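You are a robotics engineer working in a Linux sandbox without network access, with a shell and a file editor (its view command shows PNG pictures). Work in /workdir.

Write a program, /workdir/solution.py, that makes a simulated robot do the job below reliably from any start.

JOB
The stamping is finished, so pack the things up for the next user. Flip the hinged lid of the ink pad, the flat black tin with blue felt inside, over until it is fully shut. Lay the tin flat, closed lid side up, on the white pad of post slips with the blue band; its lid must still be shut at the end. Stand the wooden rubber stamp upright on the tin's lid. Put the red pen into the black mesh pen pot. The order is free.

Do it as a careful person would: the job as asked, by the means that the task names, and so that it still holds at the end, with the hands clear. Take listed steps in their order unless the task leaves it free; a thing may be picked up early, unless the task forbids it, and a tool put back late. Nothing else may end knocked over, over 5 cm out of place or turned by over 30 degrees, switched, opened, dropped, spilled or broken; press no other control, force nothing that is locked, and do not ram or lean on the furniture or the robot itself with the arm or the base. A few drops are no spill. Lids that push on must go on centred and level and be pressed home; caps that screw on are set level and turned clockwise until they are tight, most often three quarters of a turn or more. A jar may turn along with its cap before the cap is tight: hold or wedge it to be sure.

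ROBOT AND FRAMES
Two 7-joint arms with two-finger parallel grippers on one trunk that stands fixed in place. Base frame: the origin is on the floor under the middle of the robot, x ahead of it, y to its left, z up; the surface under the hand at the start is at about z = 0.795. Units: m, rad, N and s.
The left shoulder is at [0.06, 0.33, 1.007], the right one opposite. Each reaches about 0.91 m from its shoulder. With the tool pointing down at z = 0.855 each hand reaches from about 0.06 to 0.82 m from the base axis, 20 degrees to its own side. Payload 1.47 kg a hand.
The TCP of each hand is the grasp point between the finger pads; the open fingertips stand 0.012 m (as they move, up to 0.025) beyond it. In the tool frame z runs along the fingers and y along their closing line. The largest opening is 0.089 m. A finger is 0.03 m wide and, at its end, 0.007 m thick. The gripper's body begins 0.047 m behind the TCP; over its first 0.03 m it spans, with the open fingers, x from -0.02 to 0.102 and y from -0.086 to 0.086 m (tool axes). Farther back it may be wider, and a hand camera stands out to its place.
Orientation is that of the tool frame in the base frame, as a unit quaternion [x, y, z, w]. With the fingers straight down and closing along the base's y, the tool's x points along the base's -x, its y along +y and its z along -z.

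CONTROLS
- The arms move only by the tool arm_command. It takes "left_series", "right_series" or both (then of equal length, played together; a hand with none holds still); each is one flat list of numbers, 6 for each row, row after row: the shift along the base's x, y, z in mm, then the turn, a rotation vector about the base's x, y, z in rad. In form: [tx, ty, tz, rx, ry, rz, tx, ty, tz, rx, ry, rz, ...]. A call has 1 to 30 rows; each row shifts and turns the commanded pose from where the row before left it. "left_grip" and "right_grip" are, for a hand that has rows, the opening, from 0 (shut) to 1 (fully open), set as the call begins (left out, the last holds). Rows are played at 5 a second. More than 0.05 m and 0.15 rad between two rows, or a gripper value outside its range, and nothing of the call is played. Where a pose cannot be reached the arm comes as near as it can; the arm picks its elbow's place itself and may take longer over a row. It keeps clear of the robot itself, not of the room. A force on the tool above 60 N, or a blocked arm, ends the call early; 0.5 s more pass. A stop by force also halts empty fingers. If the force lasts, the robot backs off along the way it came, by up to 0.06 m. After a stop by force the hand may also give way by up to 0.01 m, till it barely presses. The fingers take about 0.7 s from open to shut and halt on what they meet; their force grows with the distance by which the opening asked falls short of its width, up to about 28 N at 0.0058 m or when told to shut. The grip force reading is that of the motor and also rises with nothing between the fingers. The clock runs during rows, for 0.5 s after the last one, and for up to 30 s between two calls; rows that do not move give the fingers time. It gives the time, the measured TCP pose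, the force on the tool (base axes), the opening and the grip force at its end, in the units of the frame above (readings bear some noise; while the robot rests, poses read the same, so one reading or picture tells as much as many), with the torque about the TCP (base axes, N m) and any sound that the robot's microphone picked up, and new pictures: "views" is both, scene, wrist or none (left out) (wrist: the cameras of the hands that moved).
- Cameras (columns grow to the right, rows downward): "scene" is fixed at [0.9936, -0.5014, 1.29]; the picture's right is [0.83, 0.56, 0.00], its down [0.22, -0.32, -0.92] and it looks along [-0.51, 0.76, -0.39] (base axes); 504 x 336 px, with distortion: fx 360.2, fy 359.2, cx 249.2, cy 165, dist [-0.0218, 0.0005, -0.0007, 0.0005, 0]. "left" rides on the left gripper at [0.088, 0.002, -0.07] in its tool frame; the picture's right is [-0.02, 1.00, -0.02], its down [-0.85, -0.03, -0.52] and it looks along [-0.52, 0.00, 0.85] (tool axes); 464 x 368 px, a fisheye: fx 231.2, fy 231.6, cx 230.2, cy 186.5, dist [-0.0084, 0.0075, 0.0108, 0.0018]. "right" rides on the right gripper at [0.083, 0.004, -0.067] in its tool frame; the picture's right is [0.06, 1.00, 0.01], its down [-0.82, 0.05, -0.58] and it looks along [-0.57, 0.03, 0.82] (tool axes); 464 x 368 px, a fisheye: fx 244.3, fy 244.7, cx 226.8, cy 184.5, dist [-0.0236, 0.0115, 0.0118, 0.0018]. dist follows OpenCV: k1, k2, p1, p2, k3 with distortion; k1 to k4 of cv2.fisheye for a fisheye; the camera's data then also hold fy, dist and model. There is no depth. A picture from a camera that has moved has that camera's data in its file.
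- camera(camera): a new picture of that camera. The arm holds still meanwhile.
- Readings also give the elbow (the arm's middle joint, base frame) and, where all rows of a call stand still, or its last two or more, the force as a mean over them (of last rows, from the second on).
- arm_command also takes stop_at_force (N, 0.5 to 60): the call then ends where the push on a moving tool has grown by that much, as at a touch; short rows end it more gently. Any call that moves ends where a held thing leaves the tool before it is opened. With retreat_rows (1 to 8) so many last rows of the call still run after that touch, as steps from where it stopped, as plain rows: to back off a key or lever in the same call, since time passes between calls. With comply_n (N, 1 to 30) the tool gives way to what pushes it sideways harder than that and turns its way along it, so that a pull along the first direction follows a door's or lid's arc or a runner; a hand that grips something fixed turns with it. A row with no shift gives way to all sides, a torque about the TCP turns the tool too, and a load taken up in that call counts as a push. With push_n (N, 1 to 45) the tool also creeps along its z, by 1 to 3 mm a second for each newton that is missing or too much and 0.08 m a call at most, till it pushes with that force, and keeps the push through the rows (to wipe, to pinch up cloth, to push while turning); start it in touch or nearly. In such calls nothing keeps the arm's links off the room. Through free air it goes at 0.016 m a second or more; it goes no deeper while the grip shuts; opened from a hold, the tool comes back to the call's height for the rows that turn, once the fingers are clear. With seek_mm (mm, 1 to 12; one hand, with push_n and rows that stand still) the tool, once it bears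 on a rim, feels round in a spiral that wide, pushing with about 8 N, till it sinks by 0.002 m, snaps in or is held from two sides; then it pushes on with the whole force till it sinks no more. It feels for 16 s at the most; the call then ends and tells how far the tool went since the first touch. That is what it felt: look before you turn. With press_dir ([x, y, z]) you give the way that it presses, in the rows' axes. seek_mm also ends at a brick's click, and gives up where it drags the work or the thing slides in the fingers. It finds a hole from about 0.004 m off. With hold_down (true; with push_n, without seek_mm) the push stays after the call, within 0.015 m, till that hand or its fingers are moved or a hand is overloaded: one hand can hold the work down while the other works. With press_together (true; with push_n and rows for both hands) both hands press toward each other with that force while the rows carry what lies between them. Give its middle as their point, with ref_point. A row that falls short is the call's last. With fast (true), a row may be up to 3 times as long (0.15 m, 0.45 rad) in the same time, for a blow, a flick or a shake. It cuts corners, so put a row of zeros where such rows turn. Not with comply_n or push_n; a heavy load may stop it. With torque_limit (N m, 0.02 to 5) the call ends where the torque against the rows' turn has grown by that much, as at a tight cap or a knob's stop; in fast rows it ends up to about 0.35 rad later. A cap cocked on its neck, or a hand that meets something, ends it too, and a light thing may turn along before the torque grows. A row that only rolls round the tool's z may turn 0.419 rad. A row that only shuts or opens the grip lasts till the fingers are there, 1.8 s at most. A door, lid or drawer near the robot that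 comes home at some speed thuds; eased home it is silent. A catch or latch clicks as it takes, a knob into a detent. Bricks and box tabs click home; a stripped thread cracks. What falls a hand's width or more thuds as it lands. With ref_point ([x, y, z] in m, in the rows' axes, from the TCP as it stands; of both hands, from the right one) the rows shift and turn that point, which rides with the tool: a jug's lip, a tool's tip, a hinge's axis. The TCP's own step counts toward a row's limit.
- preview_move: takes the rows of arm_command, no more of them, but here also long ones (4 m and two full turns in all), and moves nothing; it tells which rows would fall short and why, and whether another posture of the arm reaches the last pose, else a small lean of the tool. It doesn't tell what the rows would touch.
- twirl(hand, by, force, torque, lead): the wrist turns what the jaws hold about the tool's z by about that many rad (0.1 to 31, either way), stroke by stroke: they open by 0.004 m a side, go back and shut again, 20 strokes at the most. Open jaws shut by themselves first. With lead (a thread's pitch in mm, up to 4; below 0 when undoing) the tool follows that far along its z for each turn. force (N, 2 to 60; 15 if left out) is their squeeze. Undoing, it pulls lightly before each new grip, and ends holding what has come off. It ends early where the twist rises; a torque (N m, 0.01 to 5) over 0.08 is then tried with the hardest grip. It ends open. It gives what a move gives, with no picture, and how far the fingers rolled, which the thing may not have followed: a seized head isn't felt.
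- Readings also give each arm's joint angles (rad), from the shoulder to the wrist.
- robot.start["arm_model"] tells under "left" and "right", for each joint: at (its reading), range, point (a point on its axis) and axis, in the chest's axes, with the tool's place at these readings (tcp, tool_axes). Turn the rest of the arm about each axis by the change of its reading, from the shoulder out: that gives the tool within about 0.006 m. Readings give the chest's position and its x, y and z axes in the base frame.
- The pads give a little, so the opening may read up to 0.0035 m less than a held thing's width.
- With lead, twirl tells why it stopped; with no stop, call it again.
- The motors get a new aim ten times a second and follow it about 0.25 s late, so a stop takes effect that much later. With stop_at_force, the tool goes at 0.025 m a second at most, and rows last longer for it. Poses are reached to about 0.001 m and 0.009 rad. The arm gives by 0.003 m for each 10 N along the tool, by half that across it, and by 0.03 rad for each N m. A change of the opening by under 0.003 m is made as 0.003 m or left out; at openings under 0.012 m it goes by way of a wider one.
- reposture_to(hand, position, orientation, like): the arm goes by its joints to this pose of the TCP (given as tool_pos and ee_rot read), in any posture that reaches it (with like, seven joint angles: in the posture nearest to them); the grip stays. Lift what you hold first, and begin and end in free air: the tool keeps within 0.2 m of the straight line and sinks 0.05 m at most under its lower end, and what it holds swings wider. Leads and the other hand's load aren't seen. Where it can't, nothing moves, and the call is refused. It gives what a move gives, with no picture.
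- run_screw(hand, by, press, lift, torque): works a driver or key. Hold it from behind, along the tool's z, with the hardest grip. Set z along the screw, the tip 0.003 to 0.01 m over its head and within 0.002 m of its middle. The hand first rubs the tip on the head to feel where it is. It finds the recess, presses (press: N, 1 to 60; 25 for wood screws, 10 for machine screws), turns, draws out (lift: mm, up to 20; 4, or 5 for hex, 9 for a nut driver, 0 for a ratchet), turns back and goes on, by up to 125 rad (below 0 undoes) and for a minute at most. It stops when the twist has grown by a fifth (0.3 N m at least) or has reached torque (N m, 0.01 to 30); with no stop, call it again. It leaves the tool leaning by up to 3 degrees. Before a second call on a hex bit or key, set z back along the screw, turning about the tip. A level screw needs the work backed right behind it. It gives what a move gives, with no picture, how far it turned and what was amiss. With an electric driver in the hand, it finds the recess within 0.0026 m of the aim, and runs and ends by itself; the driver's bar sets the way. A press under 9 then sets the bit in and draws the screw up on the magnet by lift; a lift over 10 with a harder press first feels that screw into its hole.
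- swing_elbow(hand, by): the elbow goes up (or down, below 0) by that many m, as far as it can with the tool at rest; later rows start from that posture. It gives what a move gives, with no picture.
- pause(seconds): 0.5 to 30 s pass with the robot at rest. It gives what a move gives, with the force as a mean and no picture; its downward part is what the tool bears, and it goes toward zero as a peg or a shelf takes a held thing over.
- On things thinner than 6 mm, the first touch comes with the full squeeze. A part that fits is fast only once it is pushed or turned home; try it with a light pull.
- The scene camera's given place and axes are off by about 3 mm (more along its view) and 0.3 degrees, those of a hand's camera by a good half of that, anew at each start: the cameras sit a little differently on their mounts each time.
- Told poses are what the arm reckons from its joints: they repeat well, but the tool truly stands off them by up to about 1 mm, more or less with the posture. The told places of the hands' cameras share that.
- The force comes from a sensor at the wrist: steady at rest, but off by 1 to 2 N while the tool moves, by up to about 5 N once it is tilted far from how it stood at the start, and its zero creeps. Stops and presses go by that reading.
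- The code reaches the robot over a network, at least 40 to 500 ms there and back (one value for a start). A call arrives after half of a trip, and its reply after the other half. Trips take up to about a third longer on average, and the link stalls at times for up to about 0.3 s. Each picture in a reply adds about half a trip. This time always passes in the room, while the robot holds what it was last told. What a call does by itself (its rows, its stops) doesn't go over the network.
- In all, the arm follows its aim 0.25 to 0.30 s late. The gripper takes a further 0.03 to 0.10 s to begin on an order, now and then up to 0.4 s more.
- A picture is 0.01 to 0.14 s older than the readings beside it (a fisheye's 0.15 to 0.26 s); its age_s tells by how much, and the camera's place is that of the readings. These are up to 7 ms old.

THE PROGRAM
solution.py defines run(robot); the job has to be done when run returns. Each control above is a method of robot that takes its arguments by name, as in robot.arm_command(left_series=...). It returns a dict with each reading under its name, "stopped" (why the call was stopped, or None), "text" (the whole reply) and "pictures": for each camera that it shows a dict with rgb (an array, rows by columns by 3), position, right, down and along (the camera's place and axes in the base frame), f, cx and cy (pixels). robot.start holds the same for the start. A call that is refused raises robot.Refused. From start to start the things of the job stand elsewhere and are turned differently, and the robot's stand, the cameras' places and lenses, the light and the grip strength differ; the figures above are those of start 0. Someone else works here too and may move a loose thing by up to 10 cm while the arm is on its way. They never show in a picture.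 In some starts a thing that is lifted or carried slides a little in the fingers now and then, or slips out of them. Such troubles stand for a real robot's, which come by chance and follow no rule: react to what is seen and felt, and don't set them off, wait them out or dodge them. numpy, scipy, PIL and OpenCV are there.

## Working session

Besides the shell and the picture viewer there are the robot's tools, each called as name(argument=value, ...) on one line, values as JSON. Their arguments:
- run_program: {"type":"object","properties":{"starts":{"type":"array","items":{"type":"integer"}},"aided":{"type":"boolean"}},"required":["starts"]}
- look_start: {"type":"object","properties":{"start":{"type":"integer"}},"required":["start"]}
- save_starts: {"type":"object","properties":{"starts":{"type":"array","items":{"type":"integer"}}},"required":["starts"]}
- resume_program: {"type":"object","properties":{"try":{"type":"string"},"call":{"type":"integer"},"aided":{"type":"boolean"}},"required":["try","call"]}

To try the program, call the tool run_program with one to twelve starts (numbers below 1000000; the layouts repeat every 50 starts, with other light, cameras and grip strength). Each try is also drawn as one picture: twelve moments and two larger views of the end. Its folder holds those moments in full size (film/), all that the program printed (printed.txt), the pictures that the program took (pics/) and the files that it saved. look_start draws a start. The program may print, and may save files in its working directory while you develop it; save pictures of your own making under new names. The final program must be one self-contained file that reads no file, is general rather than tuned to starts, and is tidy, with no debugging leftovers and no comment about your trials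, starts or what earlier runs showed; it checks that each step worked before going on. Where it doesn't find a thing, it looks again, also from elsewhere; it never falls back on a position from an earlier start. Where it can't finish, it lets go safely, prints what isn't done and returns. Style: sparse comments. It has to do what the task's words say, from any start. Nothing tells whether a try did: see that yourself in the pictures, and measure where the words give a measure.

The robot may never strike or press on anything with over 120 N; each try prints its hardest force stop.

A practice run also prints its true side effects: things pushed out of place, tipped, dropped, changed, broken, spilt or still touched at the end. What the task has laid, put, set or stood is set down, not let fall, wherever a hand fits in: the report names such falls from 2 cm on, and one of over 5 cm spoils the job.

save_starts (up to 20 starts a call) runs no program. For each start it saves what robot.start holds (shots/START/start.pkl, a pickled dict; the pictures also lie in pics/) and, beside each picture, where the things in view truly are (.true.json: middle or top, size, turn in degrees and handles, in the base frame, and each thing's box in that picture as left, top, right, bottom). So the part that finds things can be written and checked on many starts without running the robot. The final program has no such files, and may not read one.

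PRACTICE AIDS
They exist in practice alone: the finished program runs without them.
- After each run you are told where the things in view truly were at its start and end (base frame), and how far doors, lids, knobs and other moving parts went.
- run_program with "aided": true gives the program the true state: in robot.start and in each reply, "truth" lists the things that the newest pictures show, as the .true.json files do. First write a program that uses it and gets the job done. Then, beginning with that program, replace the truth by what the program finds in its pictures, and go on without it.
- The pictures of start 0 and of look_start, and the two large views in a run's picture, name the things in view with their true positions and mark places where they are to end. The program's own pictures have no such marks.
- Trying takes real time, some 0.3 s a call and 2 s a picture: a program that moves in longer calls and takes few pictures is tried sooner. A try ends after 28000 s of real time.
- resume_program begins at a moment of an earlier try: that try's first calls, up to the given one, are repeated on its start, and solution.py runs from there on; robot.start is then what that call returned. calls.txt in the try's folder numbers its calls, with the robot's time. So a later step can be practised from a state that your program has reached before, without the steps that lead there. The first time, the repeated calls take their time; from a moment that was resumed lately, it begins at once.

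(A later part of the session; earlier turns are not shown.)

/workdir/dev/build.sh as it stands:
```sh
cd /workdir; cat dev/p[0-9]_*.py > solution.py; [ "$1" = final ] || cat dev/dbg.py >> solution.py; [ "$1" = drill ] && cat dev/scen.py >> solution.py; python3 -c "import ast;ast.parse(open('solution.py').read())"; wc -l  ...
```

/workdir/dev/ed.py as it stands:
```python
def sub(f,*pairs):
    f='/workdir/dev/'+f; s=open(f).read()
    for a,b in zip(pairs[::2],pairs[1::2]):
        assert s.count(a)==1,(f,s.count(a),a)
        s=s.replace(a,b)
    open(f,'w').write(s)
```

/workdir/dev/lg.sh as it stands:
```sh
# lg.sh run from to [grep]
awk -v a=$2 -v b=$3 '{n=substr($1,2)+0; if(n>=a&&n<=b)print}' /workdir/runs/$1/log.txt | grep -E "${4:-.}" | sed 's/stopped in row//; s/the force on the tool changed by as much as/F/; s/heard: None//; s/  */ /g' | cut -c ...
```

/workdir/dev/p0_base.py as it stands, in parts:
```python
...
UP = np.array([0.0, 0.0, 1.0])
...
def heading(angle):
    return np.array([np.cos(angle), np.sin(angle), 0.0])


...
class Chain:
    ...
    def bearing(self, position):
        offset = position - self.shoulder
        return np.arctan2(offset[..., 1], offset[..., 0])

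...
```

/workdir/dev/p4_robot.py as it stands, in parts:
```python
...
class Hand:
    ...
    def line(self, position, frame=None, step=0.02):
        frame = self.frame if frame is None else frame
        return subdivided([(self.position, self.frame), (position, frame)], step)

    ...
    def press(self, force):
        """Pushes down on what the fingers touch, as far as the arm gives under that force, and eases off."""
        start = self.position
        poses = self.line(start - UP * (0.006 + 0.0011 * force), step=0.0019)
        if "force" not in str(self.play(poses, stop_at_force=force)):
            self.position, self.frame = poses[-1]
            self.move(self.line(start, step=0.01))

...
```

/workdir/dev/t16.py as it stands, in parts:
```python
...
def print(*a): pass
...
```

```bash
cd /workdir && W=150 sh dev/lg.sh 026_start185 7 32 'Setback|touch|stop|find tin|height|STEP'; W=150 sh dev/lg.sh 026_start222 60 170 'Setback|plan|left the'
```

```text
[7 31.9] stop: 16 (right hand): F [[0.4301, 0.1307, 0.749]]
[8 33.4] stop: 3 (right hand): F [[0.4301, 0.1307, 0.749]]
[8 33.4] touch right -0.6 q [0.571, 0.74, 0.377, 1.698, -0.365, 0.775, 0.229]
[9 34.8] height 0.7247
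[9 34.8] STEP lid missing []
[11 39.1] find tin sc 0.95 at [ 0.381 -0.146 0.732] yaw -91 tilt 0 size [103.9 69.8 13.6] lid 76 ERR [-0. -2. -0.] yaw 0 tilt 0 0.1s
[17 53.4] find tin sc 0.92 at [ 0.379 -0.144 0.732] yaw -91 tilt 0 size [106.1 69.8 13.8] lid 0 ERR [-2. 0. -0.] yaw 0 tilt 0 0.0s
[20 60.5] touch right None q [-0.122, 0.122, 0.635, 2.677, -0.187, 0.368, 0.133]
[20 60.5] Setback: the tin wasn't felt where it was seen.
[26 72.8] find tin sc 0.92 at [ 0.436 -0.144 0.731] yaw -90 tilt 0 size [105.4 68.9 13.6] lid 0 ERR [ 1. 2. -1.] yaw 0 tilt 0 6.4s
[26 72.8] STEP lid missing []
[29 88.1] find tin sc 0.93 at [ 0.433 -0.145 0.732] yaw -90 tilt 0 size [105.4 68.9 13.6] lid 0 ERR [-2. 1. -0.] yaw 0 tilt 0 0.0s
[32 94.3] stop: 8 (right hand): F heard: click [[0.4159, -0.1436, 0.7644]]
[64 136.6] stop: 14 (right hand): the held thing left the tool; the commanded [[0.7648, -0.2774, 0.9747]]
[65 138.2] Setback: the pen slipped out of the fingers.
[68 145.0] plan pen right final=False cost 0.23 (grasp 0.08) pitch 0.00->0.00 roll -0.88->-0.00 to [ 0.61 -0.29 0.813] 2.3s
[91 190.8] plan pen right final=True cost 1.48 (grasp 0.27) pitch -0.30->1.07 roll -0.01->-0.08 to [ 0.891 -0.264 0.882] 0.7s
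[104 212.2] stop: 4 (right hand): the held thing left the tool; the commanded [[0.6577, -0.2856, 0.8665]]
[105 213.7] Setback: the pen slipped out of the fingers.
[111 226.3] plan stamp right final=True cost 0.31 (grasp 0.15) pitch 0.30->0.30 roll -0.24->0.83 to [ 0.783 -0.451 0.876] 0.5s
[132 271.5] plan pen right final=True cost 1.48 (grasp 0.27) pitch -0.30->1.07 roll 0.00->-0.08 to [ 0.892 -0.264 0.882] 0.6s
```

```bash
cd /workdir && sh dev/build.sh final && python3 dev/lint.py; sed -n 1,24p solution.py; grep -n '#' solution.py | cut -c1-160; grep -nE 'open\(|truth|pickle|print\(' solution.py
```

```text
1813 solution.py
unused def run
unused local body {'self'}
unused local check_load {'self'}
"""Packs up after stamping: shuts the ink pad, lays it on the post slips, stands the stamp on it, pots the pen.

Things are found by fitting simple solid models to the pictures, and heights are confirmed by touch. The desk is
surveyed again after every step, and whatever that survey doesn't show as done is planned afresh.
"""
import copy
from contextlib import contextmanager, suppress
from dataclasses import dataclass, replace
from itertools import product

import cv2
import numpy as np
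from scipy.spatial.transform import Rotation

UP = np.array([0.0, 0.0, 1.0])
TOOL_DOWN = np.diag([1.0, -1.0, -1.0])
TWO_WAYS = np.array([0.0, np.pi])
ALL_ROUND = np.arange(24) * np.pi / 12
STRAIGHT_ELBOW = 0.5


def unit(v):
    v = np.asarray(v, float)
    return v / np.maximum(np.linalg.norm(v, axis=-1, keepdims=True), 1e-12)
147:# Colour, shape, middle and half extents, as fractions of the thing's size, from the middle of its foot.
366:# Weights on red, green and blue that rise on entering a part of that colour.
375:# Tints that make up for shade on the slips and for blur on their narrow band.
626:    # Furniture may hide a thing from the scene camera, so the hands' cameras count on their own too.
670:# Colours that give a thing away, each with its height, the radius of its blob and how much it may count.
1376:# Places (ahead, to the left) from which the right and the left hand look over the desk.
1733:            print(f"Making room: {stuck}.")
1787:                print(f"Setback: {setback}.")
1813:        print(f"Not done: {STEPS[step]}.")
```

run_program(starts=[36,37,38,39,40,41,42,43,44,45,46,47])

```text
start 36: the program ran to its end; ended at 224 s after 106 calls; force stops 0; side effects: none; picture: runs/027_start36/film.png
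truly, at the start (base frame, m): ink pad lid middle [0.528, -0.508, 0.755], turned to 68.9 degrees (shut 0.0, open 179.0); ink pad middle [0.549, -0.528, 0.72], turned 45.0 degrees; pad of post slips middle [0.579, -0.319, 0.717], turned -13.0 degrees; rubber stamp middle [0.676, 0.047, 0.75], turned -19.0 degrees; pen middle [0.446, -0.063, 0.718], turned 123.0 degrees; pen pot middle [0.814, 0.129, 0.759], turned -125.0 degrees; pen middle [0.608, -0.69, 0.718], turned -7.0 degrees; highlighter middle [0.526, -0.765, 0.721], turned -22.0 degrees
truly, at the end (base frame, m): ink pad lid middle [0.582, -0.322, 0.735], turned to -0.0 degrees (shut 0.0, open 179.0); ink pad middle [0.582, -0.322, 0.728], turned -13.0 degrees; pad of post slips middle [0.579, -0.319, 0.717], turned -13.0 degrees; rubber stamp middle [0.581, -0.321, 0.773], turned -14.0 degrees; pen middle [0.817, 0.137, 0.771], turned -174.0 degrees; pen pot middle [0.813, 0.129, 0.759], turned -125.0 degrees
truly, parts that move: ink pad lid turns from 0 (shut) to 179 (open) degrees: 68.9 at the start, -0 to 68.9 on the way, -0 at the end; cable flap turns from 0 (shut) to 105 (open) degrees: 87.5 at the start, 87.5 to 87.5 on the way, 87.5 at the end; stapler arm turns from 0 (shut) to 9 (open) degrees: -0 at the start, -0 to -0 on the way, -0 at the end

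start 37: the program ran to its end; ended at 238 s after 105 calls; force stops 0; side effects: none; picture: runs/027_start37/film.png
truly, at the start (base frame, m): ink pad lid middle [0.529, -0.51, 0.86], turned to 80.0 degrees (shut 0.0, open 179.0); ink pad middle [0.49, -0.5, 0.819], turned -103.0 degrees; pad of post slips middle [0.745, -0.245, 0.816], turned 127.0 degrees; rubber stamp middle [0.508, -0.015, 0.853], turned -20.0 degrees; pen middle [0.561, 0.086, 0.817], turned -152.0 degrees; pen pot middle [0.906, 0.202, 0.864], turned 45.0 degrees
truly, at the end (base frame, m): ink pad lid middle [0.747, -0.243, 0.836], turned to -0.0 degrees (shut 0.0, open 179.0); ink pad middle [0.747, -0.243, 0.828], turned -53.0 degrees; pad of post slips middle [0.745, -0.245, 0.816], turned 127.0 degrees; rubber stamp middle [0.744, -0.239, 0.88], turned -52.0 degrees; pen middle [0.913, 0.21, 0.878], turned -176.0 degrees; pen pot middle [0.907, 0.202, 0.864], turned 45.0 degrees
truly, parts that move: ink pad lid turns from 0 (shut) to 179 (open) degrees: 80 at the start, -0 to 80 on the way, -0 at the end; stapler arm turns from 0 (shut) to 9 (open) degrees: -0 at the start, -0 to -0 on the way, -0 at the end; cable flap turns from 0 (shut) to 105 (open) degrees: 89.5 at the start, 89.5 to 89.5 on the way, 89.5 at the end

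start 38: the program ran to its end; ended at 237 s after 108 calls; force stops 0; side effects: none; picture: runs/027_start38/film.png
truly, at the start (base frame, m): ink pad lid middle [0.515, -0.379, 0.829], turned to 80.0 degrees (shut 0.0, open 179.0); ink pad middle [0.544, -0.353, 0.789], turned 132.0 degrees; pad of post slips middle [0.792, -0.005, 0.787], turned -178.0 degrees; rubber stamp middle [0.506, -0.058, 0.823], turned -51.0 degrees; pen middle [0.466, 0.037, 0.787], turned -155.0 degrees; pen pot middle [0.523, 0.283, 0.836], turned -21.0 degrees
truly, at the end (base frame, m): ink pad lid middle [0.794, 0.001, 0.806], turned to -0.0 degrees (shut 0.0, open 179.0); ink pad middle [0.794, 0.001, 0.799], turned -178.0 degrees; pad of post slips middle [0.792, -0.005, 0.787], turned -178.0 degrees; rubber stamp middle [0.795, 0.003, 0.848], turned -13.0 degrees; pen middle [0.53, 0.288, 0.851], turned -176.0 degrees; pen pot middle [0.524, 0.283, 0.836], turned -21.0 degrees; stapler arm middle [0.796, -0.484, 0.822], turned to -0.0 degrees (shut 0.0, open 9.0)
truly, parts that move: ink pad lid turns from 0 (shut) to 179 (open) degrees: 80 at the start, -0 to 80 on the way, -0 at the end; stapler arm turns from 0 (shut) to 9 (open) degrees: -0 at the start, -0 to -0 on the way, -0 at the end; cable flap turns from 0 (shut) to 105 (open) degrees: 95.4 at the start, 95.4 to 95.4 on the way, 95.4 at the end

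start 39: the program ran to its end; ended at 266 s after 107 calls; force stops 0; side effects: none; picture: runs/027_start39/film.png
truly, at the start (base frame, m): ink pad lid middle [0.539, -0.002, 0.745], turned to 68.1 degrees (shut 0.0, open 179.0); ink pad middle [0.542, 0.025, 0.71], turned 174.0 degrees; pad of post slips middle [0.724, 0.212, 0.708], turned 145.0 degrees; rubber stamp middle [0.477, 0.173, 0.74], turned -65.0 degrees; pen middle [0.437, 0.486, 0.708], turned -8.0 degrees; pen pot middle [0.597, 0.405, 0.751], turned 130.0 degrees
truly, at the end (base frame, m): ink pad lid middle [0.72, 0.214, 0.725], turned to -0.0 degrees (shut 0.0, open 179.0); ink pad middle [0.72, 0.214, 0.719], turned 145.0 degrees; pad of post slips middle [0.724, 0.212, 0.708], turned 145.0 degrees; rubber stamp middle [0.716, 0.217, 0.764], turned -35.0 degrees; pen middle [0.596, 0.409, 0.764], turned -63.0 degrees; pen pot middle [0.597, 0.405, 0.751], turned 130.0 degrees; stapler arm middle [0.806, -0.258, 0.742], turned to -0.0 degrees (shut 0.0, open 9.0); stapler middle [0.807, -0.257, 0.718], turned -107.0 degrees
truly, parts that move: ink pad lid turns from 0 (shut) to 179 (open) degrees: 68.1 at the start, -0 to 68.1 on the way, -0 at the end; stapler arm turns from 0 (shut) to 9 (open) degrees: -0 at the start, -0 to -0 on the way, -0 at the end

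start 40: the program ran to its end; ended at 359 s after 152 calls; force stops 0; side effects: none; picture: runs/027_start40/film.png
truly, at the start (base frame, m): ink pad lid middle [0.507, -0.264, 0.826], turned to 84.8 degrees (shut 0.0, open 179.0); ink pad middle [0.533, -0.296, 0.787], turned 39.0 degrees; pad of post slips middle [0.815, 0.102, 0.784], turned -36.0 degrees; rubber stamp middle [0.539, -0.033, 0.82], turned 160.0 degrees; pen middle [0.463, 0.34, 0.785], turned -138.0 degrees; pen pot middle [0.931, 0.42, 0.834], turned 100.0 degrees
truly, at the end (base frame, m): ink pad lid middle [0.82, 0.102, 0.804], turned to -0.0 degrees (shut 0.0, open 179.0); ink pad middle [0.82, 0.102, 0.796], turned -36.0 degrees; pad of post slips middle [0.815, 0.102, 0.784], turned -36.0 degrees; rubber stamp middle [0.822, 0.102, 0.846], turned 144.0 degrees; pen middle [0.937, 0.425, 0.848], turned -170.0 degrees; pen pot middle [0.932, 0.42, 0.834], turned 100.0 degrees; stapler arm middle [0.793, -0.465, 0.819], turned to -0.0 degrees (shut 0.0, open 9.0)
truly, parts that move: ink pad lid turns from 0 (shut) to 179 (open) degrees: 84.8 at the start, -0 to 84.8 on the way, -0 at the end; stapler arm turns from 0 (shut) to 9 (open) degrees: -0 at the start, -0 to -0 on the way, -0 at the end; cable flap turns from 0 (shut) to 105 (open) degrees: 84.9 at the start, 84.9 to 84.9 on the way, 84.9 at the end
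Setback: the tin slipped out of the fingers.

start 41: the program ran to its end; ended at 257 s after 114 calls; force stops 0; side effects: none; picture: runs/027_start41/film.png
truly, at the start (base frame, m): ink pad lid middle [0.751, 0.253, 0.761], turned to 75.4 degrees (shut 0.0, open 179.0); ink pad middle [0.727, 0.274, 0.725], turned -132.0 degrees; pad of post slips middle [0.641, 0.635, 0.722], turned 63.0 degrees; rubber stamp middle [0.601, 0.441, 0.755], turned -128.0 degrees; pen middle [0.295, 0.55, 0.723], turned -2.0 degrees; pen pot middle [0.502, 0.743, 0.767], turned 63.0 degrees
truly, at the end (base frame, m): ink pad lid middle [0.642, 0.639, 0.74], turned to -0.0 degrees (shut 0.0, open 179.0); ink pad middle [0.642, 0.639, 0.733], turned -117.0 degrees; pad of post slips middle [0.641, 0.635, 0.722], turned 63.0 degrees; rubber stamp middle [0.64, 0.637, 0.779], turned -116.0 degrees; pen middle [0.505, 0.747, 0.781], turned -134.0 degrees; pen pot middle [0.502, 0.743, 0.767], turned 63.0 degrees
truly, parts that move: ink pad lid turns from 0 (shut) to 179 (open) degrees: 75.4 at the start, -0 to 75.4 on the way, -0 at the end; stapler arm turns from 0 (shut) to 9 (open) degrees: -0 at the start, -0 to -0 on the way, -0 at the end; cable flap turns from 0 (shut) to 105 (open) degrees: 80.7 at the start, 80.7 to 80.7 on the way, 80.7 at the end

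start 42: the program ran to its end; ended at 355 s after 161 calls; force stops 0; side effects: none; picture: runs/027_start42/film.png
truly, at the start (base frame, m): ink pad lid middle [0.665, -0.355, 0.824], turned to 70.8 degrees (shut 0.0, open 179.0); ink pad middle [0.667, -0.323, 0.785], turned 176.0 degrees; pad of post slips middle [0.608, -0.139, 0.782], turned 50.0 degrees; rubber stamp middle [0.379, -0.125, 0.818], turned 33.0 degrees; pen middle [0.279, 0.304, 0.783], turned 175.0 degrees; pen pot middle [0.732, 0.217, 0.831], turned -79.0 degrees
truly, at the end (base frame, m): ink pad lid middle [0.613, -0.137, 0.801], turned to -0.0 degrees (shut 0.0, open 179.0); ink pad middle [0.613, -0.137, 0.794], turned -130.0 degrees; pad of post slips middle [0.608, -0.139, 0.782], turned 50.0 degrees; rubber stamp middle [0.613, -0.14, 0.844], turned 50.0 degrees; pen middle [0.734, 0.211, 0.847], turned -93.0 degrees; pen pot middle [0.732, 0.217, 0.831], turned -79.0 degrees; stapler arm middle [0.668, -0.542, 0.823], turned to -0.0 degrees (shut 0.0, open 9.0); stapler middle [0.668, -0.541, 0.795], turned -92.0 degrees
truly, parts that move: ink pad lid turns from 0 (shut) to 179 (open) degrees: 70.8 at the start, -0 to 70.8 on the way, -0 at the end; stapler arm turns from 0 (shut) to 9 (open) degrees: -0 at the start, -0 to -0 on the way, -0 at the end; cable flap turns from 0 (shut) to 105 (open) degrees: 79.4 at the start, 79.4 to 79.4 on the way, 79.4 at the end
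Setback: the tin slipped out of the fingers.
Setback: the pen slipped out of the fingers.
Setback: the stamp slipped out of the fingers.

start 43: the program ran to its end; ended at 306 s after 129 calls; force stops 0; side effects: none; picture: runs/027_start43/film.png
truly, at the start (base frame, m): ink pad lid middle [0.67, -0.244, 0.832], turned to 65.8 degrees (shut 0.0, open 179.0); ink pad middle [0.674, -0.216, 0.794], turned 172.0 degrees; pad of post slips middle [0.756, 0.159, 0.791], turned 116.0 degrees; rubber stamp middle [0.441, 0.482, 0.827], turned 57.0 degrees; pen middle [0.488, 0.627, 0.791], turned -97.0 degrees; pen pot middle [0.843, 0.506, 0.834], turned 153.0 degrees
truly, at the end (base frame, m): ink pad lid middle [0.756, 0.162, 0.81], turned to -0.0 degrees (shut 0.0, open 179.0); ink pad middle [0.756, 0.162, 0.803], turned 116.0 degrees; pad of post slips middle [0.756, 0.159, 0.791], turned 116.0 degrees; rubber stamp middle [0.755, 0.171, 0.853], turned -65.0 degrees; pen middle [0.846, 0.512, 0.846], turned -152.0 degrees; pen pot middle [0.843, 0.506, 0.834], turned 153.0 degrees; stapler arm middle [0.83, -0.199, 0.831], turned to -0.0 degrees (shut 0.0, open 9.0)
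truly, parts that move: ink pad lid turns from 0 (shut) to 179 (open) degrees: 65.8 at the start, -0 to 65.8 on the way, -0 at the end; stapler arm turns from 0 (shut) to 9 (open) degrees: -0 at the start, -0 to -0 on the way, -0 at the end; cable flap turns from 0 (shut) to 105 (open) degrees: 74.3 at the start, 74.3 to 74.3 on the way, 74.3 at the end

start 44: the program ran to its end; ended at 233 s after 101 calls; force stops 0; side effects: none; picture: runs/027_start44/film.png
truly, at the start (base frame, m): ink pad lid middle [0.699, -0.573, 0.84], turned to 91.5 degrees (shut 0.0, open 179.0); ink pad middle [0.671, -0.535, 0.8], turned -144.0 degrees; pad of post slips middle [0.629, 0.001, 0.798], turned -178.0 degrees; rubber stamp middle [0.427, 0.069, 0.834], turned -108.0 degrees; pen middle [0.461, 0.361, 0.798], turned -82.0 degrees; pen pot middle [0.828, 0.24, 0.844], turned -158.0 degrees
truly, at the end (base frame, m): ink pad lid middle [0.63, 0.003, 0.817], turned to -0.0 degrees (shut 0.0, open 179.0); ink pad middle [0.63, 0.003, 0.81], turned -177.0 degrees; pad of post slips middle [0.629, 0.001, 0.798], turned -178.0 degrees; rubber stamp middle [0.627, 0.005, 0.86], turned -177.0 degrees; pen middle [0.846, 0.24, 0.864], turned -177.0 degrees; pen pot middle [0.828, 0.24, 0.844], turned -158.0 degrees
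truly, parts that move: ink pad lid turns from 0 (shut) to 179 (open) degrees: 91.5 at the start, -0 to 91.5 on the way, -0 at the end; stapler arm turns from 0 (shut) to 9 (open) degrees: -0 at the start, -0 to -0 on the way, -0 at the end

start 45: the program ran to its end; ended at 382 s after 155 calls; force stops 0; side effects: none; picture: runs/027_start45/film.png
truly, at the start (base frame, m): ink pad lid middle [0.543, -0.191, 0.756], turned to 93.0 degrees (shut 0.0, open 179.0); ink pad middle [0.509, -0.165, 0.721], turned -127.0 degrees; pad of post slips middle [0.775, 0.1, 0.72], turned 32.0 degrees; rubber stamp middle [0.423, 0.074, 0.752], turned -86.0 degrees; pen middle [0.46, 0.556, 0.719], turned -63.0 degrees; pen pot middle [0.731, 0.244, 0.761], turned 172.0 degrees
truly, at the end (base frame, m): 
truly, parts that move: ink pad lid turns from 0 (shut) to 179 (open) degrees: 93 at the start, -0 to 93 on the way, -0 at the end; stapler arm turns from 0 (shut) to 9 (open) degrees: -0 at the start, -0 to -0 on the way, -0 at the end; cable flap turns from 0 (shut) to 105 (open) degrees: 101.3 at the start, 101.3 to 101.3 on the way, 101.3 at the end
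Setback: the pen can't be made out where it was.
Setback: the stamp slipped out of the fingers.
Setback: the stamp slipped out of the fingers.

start 46: the program ran to its end; ended at 307 s after 132 calls; force stops 0; side effects: none; picture: runs/027_start46/film.png
truly, at the start (base frame, m): ink pad lid middle [0.729, -0.223, 0.759], turned to 90.9 degrees (shut 0.0, open 179.0); ink pad middle [0.718, -0.183, 0.724], turned -165.0 degrees; pad of post slips middle [0.594, 0.014, 0.722], turned 179.0 degrees; rubber stamp middle [0.598, -0.124, 0.754], turned 173.0 degrees; pen middle [0.619, 0.248, 0.722], turned 148.0 degrees; pen pot middle [0.789, 0.03, 0.766], turned 32.0 degrees
truly, at the end (base frame, m): ink pad lid middle [0.622, 0.005, 0.739], turned to -0.0 degrees (shut 0.0, open 179.0); ink pad middle [0.622, 0.005, 0.732], turned 179.0 degrees; pad of post slips middle [0.615, 0.002, 0.722], turned 179.0 degrees; rubber stamp middle [0.623, 0.003, 0.777], turned 176.0 degrees; pen middle [0.795, 0.033, 0.778], turned 180.0 degrees; pen pot middle [0.789, 0.03, 0.766], turned 32.0 degrees
truly, parts that move: ink pad lid turns from 0 (shut) to 179 (open) degrees: 90.9 at the start, -0 to 90.9 on the way, -0 at the end; stapler arm turns from 0 (shut) to 9 (open) degrees: -0 at the start, -0 to -0 on the way, -0 at the end; cable flap turns from 0 (shut) to 105 (open) degrees: 85.2 at the start, 85.2 to 85.2 on the way, 85.2 at the end
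Setback: the tin slipped out of the fingers.

start 47: the program ran to its end; ended at 228 s after 96 calls; force stops 0; side effects: none; picture: runs/027_start47/film.png
truly, at the start (base frame, m): ink pad lid middle [0.609, -0.044, 0.733], turned to 90.1 degrees (shut 0.0, open 179.0); ink pad middle [0.594, -0.007, 0.699], turned -158.0 degrees; pad of post slips middle [0.812, -0.065, 0.696], turned -87.0 degrees; rubber stamp middle [0.611, 0.094, 0.728], turned 158.0 degrees; pen middle [0.84, 0.184, 0.697], turned 12.0 degrees; pen pot middle [0.573, 0.319, 0.737], turned 82.0 degrees
truly, at the end (base frame, m): ink pad lid middle [0.816, -0.064, 0.713], turned to -0.0 degrees (shut 0.0, open 179.0); ink pad middle [0.816, -0.064, 0.707], turned -177.0 degrees; pad of post slips middle [0.812, -0.065, 0.696], turned -87.0 degrees; rubber stamp middle [0.818, -0.065, 0.75], turned -177.0 degrees; pen middle [0.572, 0.325, 0.75], turned -61.0 degrees; pen pot middle [0.573, 0.32, 0.737], turned 82.0 degrees
truly, parts that move: ink pad lid turns from 0 (shut) to 179 (open) degrees: 90.1 at the start, -0 to 90.1 on the way, -0 at the end; cable flap turns from 0 (shut) to 105 (open) degrees: 92.7 at the start, 92.7 to 92.7 on the way, 92.7 at the end; stapler arm turns from 0 (shut) to 9 (open) degrees: -0 at the start, -0 to -0 on the way, -0 at the end
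```

View /workdir/runs/027_start45/film.png

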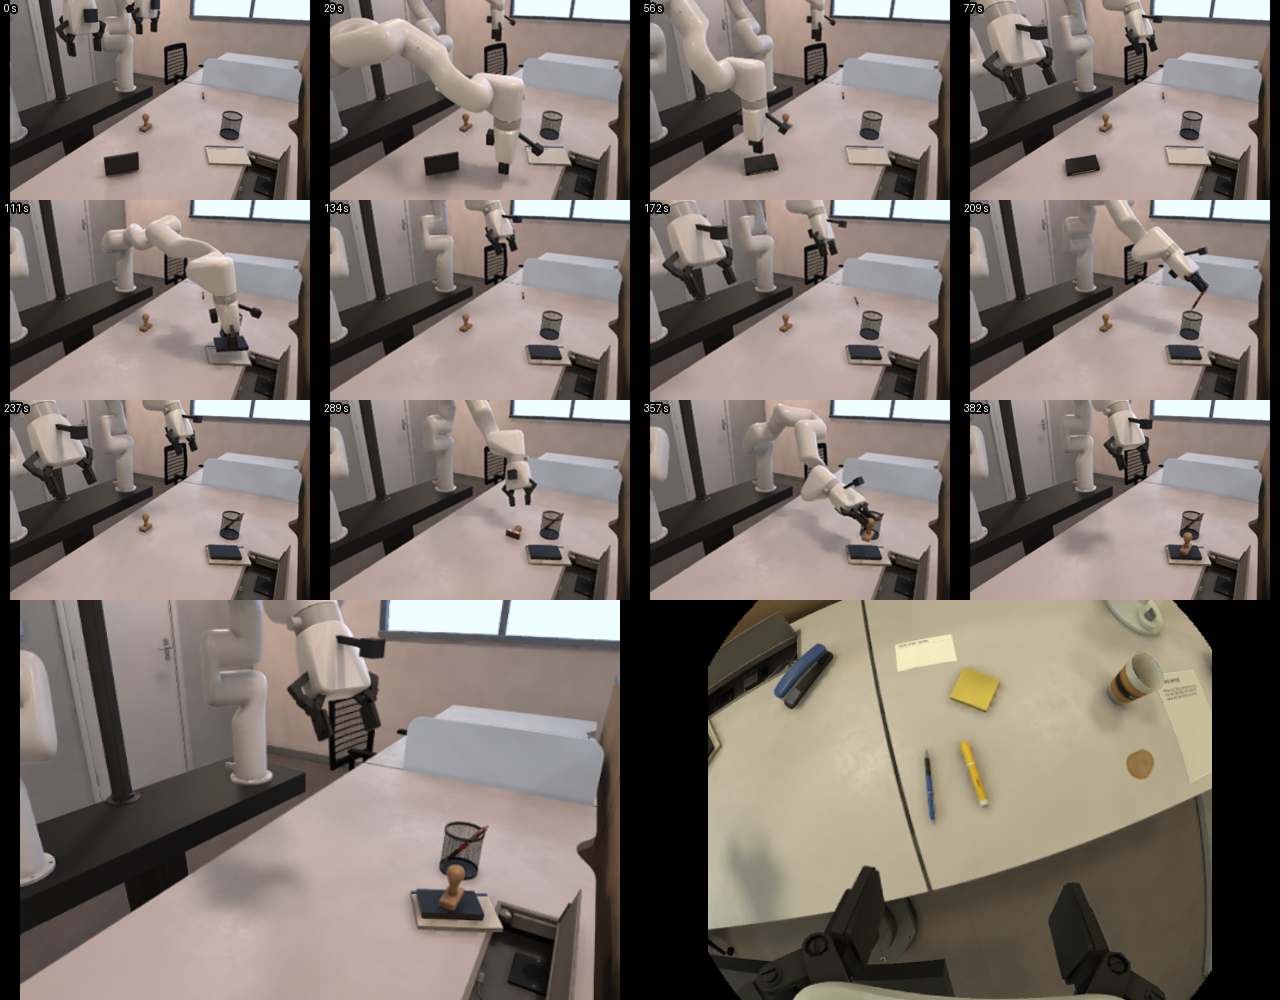

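View /workdir/runs/027_start46/film.png

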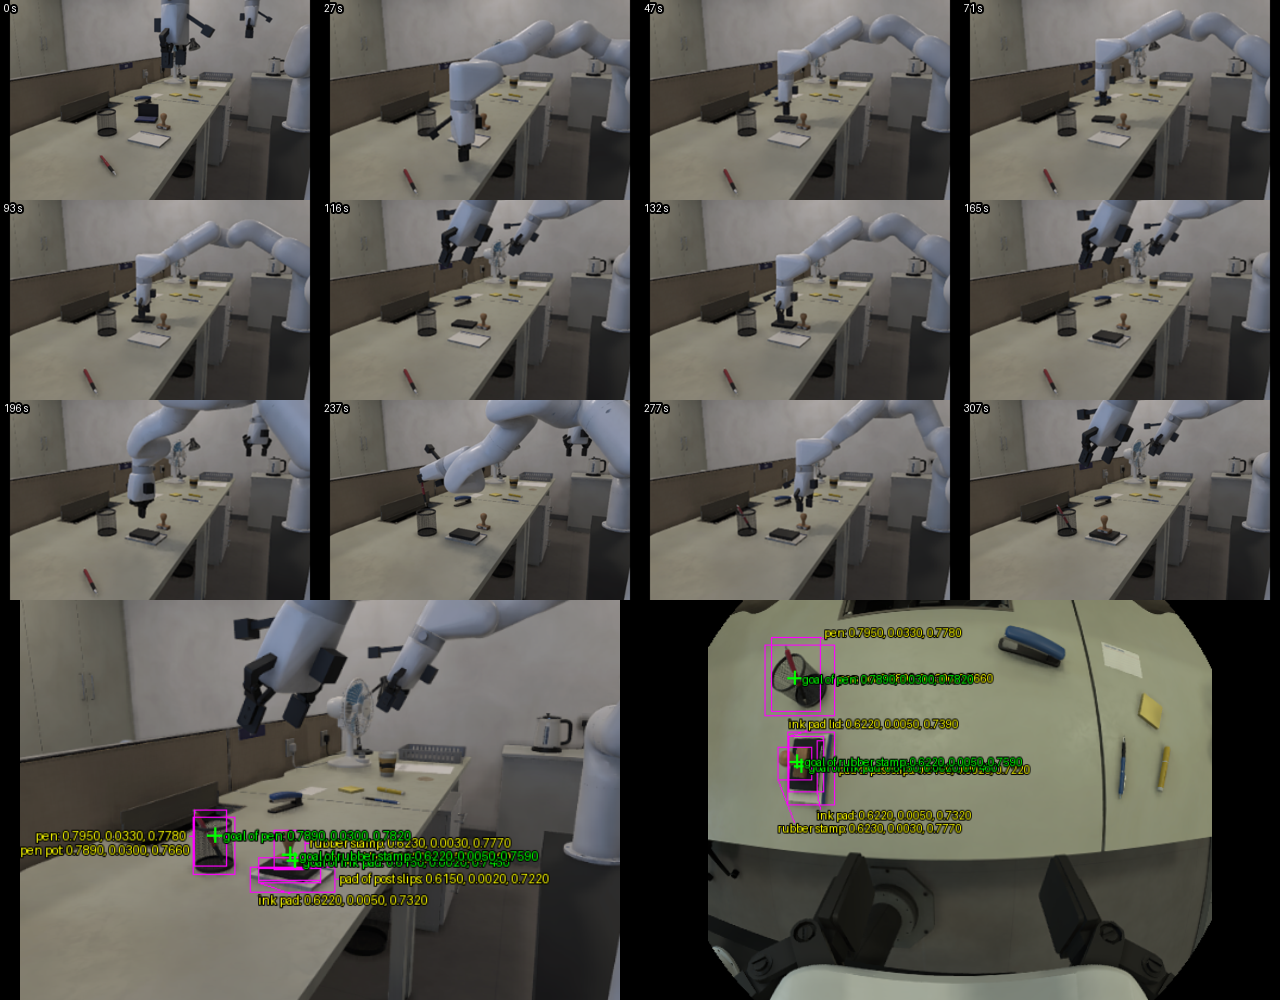

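```bash
cd /workdir && cp solution.py dev/final_027.py; awk '$2>176 && $2<198' runs/027_start46/calls.txt | awk '{printf "%s:%s ",$1,$2}'; cat > solution.py <<'E'
import numpy as np
def run(robot):
    s=min(("left","right"),key=lambda s:robot.start[s+"_tool_pos"][2])
    p0=np.array(robot.start[s+"_tool_pos"]); print(s,p0,robot.start[s+"_ft_force"])
    out=(p0-[0.06,0.33 if s=="left" else -0.33,0])*[1,1,0]; out/=np.linalg.norm(out)
    for k in (0.4,0.0):
      for f in (8,16,28,46):
        n=int(np.ceil((6+1.1*f)/1.9))
        r=robot.arm_command(**{s+"_series":np.r_[-1.9*(out*k+[0,0,1]),0,0,0].tolist()*n},stop_at_force=f)
        print(k,f,((r[s+"_tool_pos"]-p0)*1000).round(1),r[s+"_ft_force"],str(r["stopped"])[11:70])
    robot.arm_command(**{s+"_series":[0,0,20,0,0,0]*3})
E
```

```text
75:176.5 76:178.4 77:180.6 78:182.2 79:183.8 80:186.2 81:189.6 82:194.6 83:196.1 
```

resume_program(try="027_start46", call=78)

```text
start 46: the program ran to its end; ended at 208 s after 9 calls; force stops 0; side effects: none; picture: runs/028_start46/film.png
truly, at the start (base frame, m): ink pad lid middle [0.729, -0.223, 0.759], turned to 90.9 degrees (shut 0.0, open 179.0); ink pad middle [0.718, -0.183, 0.724], turned -165.0 degrees; pad of post slips middle [0.594, 0.014, 0.722], turned 179.0 degrees; rubber stamp middle [0.598, -0.124, 0.754], turned 173.0 degrees; pen middle [0.619, 0.248, 0.722], turned 148.0 degrees; pen pot middle [0.789, 0.03, 0.766], turned 32.0 degrees
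truly, at the end (base frame, m): ink pad lid middle [0.621, 0.006, 0.739], turned to -0.0 degrees (shut 0.0, open 179.0); ink pad middle [0.621, 0.006, 0.732], turned 179.0 degrees; pad of post slips middle [0.616, 0.003, 0.722], turned 179.0 degrees; rubber stamp middle [0.598, -0.124, 0.754], turned 173.0 degrees; pen middle [0.606, 0.339, 0.722], turned 146.0 degrees; pen pot middle [0.789, 0.03, 0.766], turned 32.0 degrees
truly, parts that move: ink pad lid turns from 0 (shut) to 179 (open) degrees: 90.9 at the start, -0 to 90.9 on the way, -0 at the end; stapler arm turns from 0 (shut) to 9 (open) degrees: -0 at the start, -0 to -0 on the way, -0 at the end; cable flap turns from 0 (shut) to 105 (open) degrees: 85.2 at the start, 85.2 to 85.2 on the way, 85.2 at the end
left [0.5983 0.0363 0.7643] [-0.1, 0.4, 0.8]
0.4 8 [-0.1 -0.2  0. ] [-0.2, 0.5, 0.8] row 6 (left hand): the force on the tool changed by as much
0.4 16 [-0.2 -0.5  0. ] [0.2, 0.4, 0.9] row 9 (left hand): the force on the tool changed by as much
0.4 28 [0.1 0.3 0.1] [-0.3, 0.3, 1.8] row 14 (left hand): the force on the tool changed by as muc
0.4 46 [-0.4 -0.3  0.1] [0.1, 0.3, 3.0] row 20 (left hand): the force on the tool changed by as muc
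0.0 8 [ 0.5 -1.3  0.1] [0.2, -0.2, 0.9] row 5 (left hand): the force on the tool changed by as much
0.0 16 [ 2.9 -2.3  0.1] [0.0, 0.1, 1.3] row 8 (left hand): the force on the tool changed by as much
0.0 28 [ 9.7 -6.6  0.1] [-0.6, 0.3, 3.3] row 13 (left hand): the force on the tool changed by as muc
0.0 46 [ 21.8 -12.5   0.5] [-1.1, 0.6, 5.1] row 21 (left hand): the force on the tool changed by as muc
```

```bash
cd /workdir/dev && python3 - <<'E'
from ed import sub
sub('p4_robot.py','''        poses = self.line(start - UP * (0.006 + 0.0011 * force), step=0.0019)
''','''        # The arm gives outwards as well as upwards; aiming against both keeps the push plumb.
        give = UP + 0.4 * heading(self.chain.bearing(start))
        poses = self.line(start - give * (0.006 + 0.0011 * force), step=0.0021)
''')
E
cd ..; grep -n -A3 'def bearing\|def heading' dev/p0_base.py; sh dev/build.sh final && python3 dev/lint.py
```

```text
43:def heading(angle):
44-    return np.array([np.cos(angle), np.sin(angle), 0.0])
45-
46-
--
92:    def bearing(self, position):
93-        offset = position - self.shoulder
94-        return np.arctan2(offset[..., 1], offset[..., 0])
95-
1815 solution.py
unused def run
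unused local body {'self'}
unused local check_load {'self'}
```

run_program(starts=[46,129,153,166,113])

```text
start 46: the program ran to its end; ended at 224 s after 101 calls; force stops 0; side effects: none; picture: runs/029_start46/film.png
truly, at the start (base frame, m): ink pad lid middle [0.729, -0.223, 0.759], turned to 90.9 degrees (shut 0.0, open 179.0); ink pad middle [0.718, -0.183, 0.724], turned -165.0 degrees; pad of post slips middle [0.594, 0.014, 0.722], turned 179.0 degrees; rubber stamp middle [0.598, -0.124, 0.754], turned 173.0 degrees; pen middle [0.619, 0.248, 0.722], turned 148.0 degrees; pen pot middle [0.789, 0.03, 0.766], turned 32.0 degrees
truly, at the end (base frame, m): ink pad lid middle [0.598, 0.017, 0.739], turned to -0.0 degrees (shut 0.0, open 179.0); ink pad middle [0.598, 0.017, 0.732], turned 179.0 degrees; pad of post slips middle [0.594, 0.015, 0.722], turned 179.0 degrees; rubber stamp middle [0.599, 0.016, 0.777], turned -179.0 degrees; pen middle [0.794, 0.025, 0.779], turned 162.0 degrees; pen pot middle [0.79, 0.03, 0.766], turned 32.0 degrees
truly, parts that move: ink pad lid turns from 0 (shut) to 179 (open) degrees: 90.9 at the start, -0 to 90.9 on the way, -0 at the end; stapler arm turns from 0 (shut) to 9 (open) degrees: -0 at the start, -0 to -0 on the way, -0 at the end; cable flap turns from 0 (shut) to 105 (open) degrees: 85.2 at the start, 85.2 to 85.2 on the way, 85.2 at the end

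start 129: the program ran to its end; ended at 347 s after 155 calls; force stops 0; side effects: none; picture: runs/029_start129/film.png
truly, at the start (base frame, m): ink pad lid middle [0.592, -0.349, 0.731], turned to 87.2 degrees (shut 0.0, open 179.0); ink pad middle [0.588, -0.388, 0.696], turned -5.0 degrees; pad of post slips middle [0.683, 0.072, 0.693], turned 28.0 degrees; rubber stamp middle [0.523, -0.045, 0.725], turned 28.0 degrees; pen middle [0.664, 0.241, 0.694], turned 101.0 degrees; pen pot middle [0.48, 0.137, 0.737], turned -160.0 degrees; pen middle [0.637, -0.618, 0.694], turned -5.0 degrees
truly, at the end (base frame, m): ink pad lid middle [0.687, 0.071, 0.71], turned to -0.0 degrees (shut 0.0, open 179.0); ink pad middle [0.687, 0.071, 0.704], turned 28.0 degrees; pad of post slips middle [0.683, 0.071, 0.693], turned 28.0 degrees; rubber stamp middle [0.683, 0.071, 0.748], turned 28.0 degrees; pen middle [0.496, 0.129, 0.756], turned 156.0 degrees; pen pot middle [0.48, 0.137, 0.737], turned -160.0 degrees; stapler arm middle [0.822, -0.42, 0.728], turned to -0.0 degrees (shut 0.0, open 9.0)
truly, parts that move: ink pad lid turns from 0 (shut) to 179 (open) degrees: 87.2 at the start, -0 to 87.2 on the way, -0 at the end; stapler arm turns from 0 (shut) to 9 (open) degrees: -0 at the start, -0 to -0 on the way, -0 at the end; cable flap turns from 0 (shut) to 105 (open) degrees: 81.2 at the start, 81.2 to 81.2 on the way, 81.2 at the end
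Setback: the tin slipped out of the fingers.
Setback: the pen slipped out of the fingers.

start 153: the program ran to its end; ended at 282 s after 125 calls; force stops 0; side effects: none; picture: runs/029_start153/film.png
truly, at the start (base frame, m): ink pad lid middle [0.835, -0.18, 0.769], turned to 93.5 degrees (shut 0.0, open 179.0); ink pad middle [0.791, -0.171, 0.733], turned -103.0 degrees; pad of post slips middle [0.771, 0.087, 0.73], turned 57.0 degrees; rubber stamp middle [0.462, -0.015, 0.764], turned 44.0 degrees; pen middle [0.56, 0.288, 0.731], turned -91.0 degrees; pen pot middle [0.821, 0.32, 0.774], turned -39.0 degrees
truly, at the end (base frame, m): ink pad lid middle [0.774, 0.088, 0.748], turned to -0.0 degrees (shut 0.0, open 179.0); ink pad middle [0.774, 0.088, 0.741], turned -124.0 degrees; pad of post slips middle [0.771, 0.087, 0.73], turned 57.0 degrees; rubber stamp middle [0.772, 0.092, 0.787], turned -34.0 degrees; pen middle [0.825, 0.324, 0.787], turned -162.0 degrees; pen pot middle [0.821, 0.32, 0.774], turned -39.0 degrees
truly, parts that move: ink pad lid turns from 0 (shut) to 179 (open) degrees: 93.5 at the start, -0 to 93.5 on the way, -0 at the end; stapler arm turns from 0 (shut) to 9 (open) degrees: -0 at the start, -0 to -0 on the way, -0 at the end; cable flap turns from 0 (shut) to 105 (open) degrees: 103.9 at the start, 103.9 to 103.9 on the way, 103.9 at the end
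Making room: no hand can get behind the lid.
Setback: the tin is too tall to be slid.
Setback: the pen slipped out of the fingers.
Making room: no hand can get behind the lid.
Setback: the tin is too tall to be slid.
Making room: no hand can get behind the lid.
Setback: the tin is too tall to be slid.

start 166: the program ran to its end; ended at 331 s after 130 calls; force stops 0; side effects: none; picture: runs/029_start166/film.png
truly, at the start (base frame, m): ink pad lid middle [0.702, -0.233, 0.838], turned to 80.0 degrees (shut 0.0, open 179.0); ink pad middle [0.701, -0.272, 0.799], turned -1.0 degrees; pad of post slips middle [0.543, -0.019, 0.796], turned 162.0 degrees; rubber stamp middle [0.493, 0.373, 0.832], turned 165.0 degrees; pen middle [0.699, 0.307, 0.796], turned -170.0 degrees; pen pot middle [0.764, 0.213, 0.841], turned -8.0 degrees
truly, at the end (base frame, m): ink pad lid middle [0.548, -0.018, 0.815], turned to -0.0 degrees (shut 0.0, open 179.0); ink pad middle [0.548, -0.018, 0.808], turned -18.0 degrees; pad of post slips middle [0.543, -0.019, 0.796], turned 162.0 degrees; rubber stamp middle [0.546, -0.015, 0.858], turned 162.0 degrees; pen middle [0.766, 0.219, 0.855], turned 56.0 degrees; pen pot middle [0.764, 0.213, 0.841], turned -8.0 degrees
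truly, parts that move: ink pad lid turns from 0 (shut) to 179 (open) degrees: 80 at the start, -0 to 80 on the way, -0 at the end; stapler arm turns from 0 (shut) to 9 (open) degrees: -0 at the start, -0 to -0 on the way, -0 at the end; cable flap turns from 0 (shut) to 105 (open) degrees: 73.2 at the start, 73.2 to 73.2 on the way, 73.2 at the end
Setback: the tin can't be made out where it was.
Setback: the pen slipped out of the fingers.

start 113: the program ran to its end; ended at 271 s after 103 calls; force stops 0; side effects: none; picture: runs/029_start113/film.png
truly, at the start (base frame, m): ink pad lid middle [0.447, -0.299, 0.82], turned to 80.0 degrees (shut 0.0, open 179.0); ink pad middle [0.482, -0.315, 0.78], turned 65.0 degrees; pad of post slips middle [0.838, -0.141, 0.778], turned -59.0 degrees; rubber stamp middle [0.607, -0.061, 0.813], turned 52.0 degrees; pen middle [0.608, 0.298, 0.778], turned -73.0 degrees; pen pot middle [0.758, 0.213, 0.824], turned -73.0 degrees
truly, at the end (base frame, m): ink pad lid middle [0.838, -0.137, 0.797], turned to -0.0 degrees (shut 0.0, open 179.0); ink pad middle [0.838, -0.137, 0.79], turned 31.0 degrees; pad of post slips middle [0.838, -0.141, 0.778], turned -59.0 degrees; rubber stamp middle [0.836, -0.129, 0.839], turned 31.0 degrees; pen middle [0.764, 0.214, 0.838], turned 164.0 degrees; pen pot middle [0.759, 0.213, 0.824], turned -73.0 degrees
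truly, parts that move: ink pad lid turns from 0 (shut) to 179 (open) degrees: 80 at the start, -0 to 80 on the way, -0 at the end; stapler arm turns from 0 (shut) to 9 (open) degrees: -0 at the start, -0 to -0 on the way, -0 at the end; cable flap turns from 0 (shut) to 105 (open) degrees: 79.1 at the start, 79.1 to 79.1 on the way, 79.1 at the end
```

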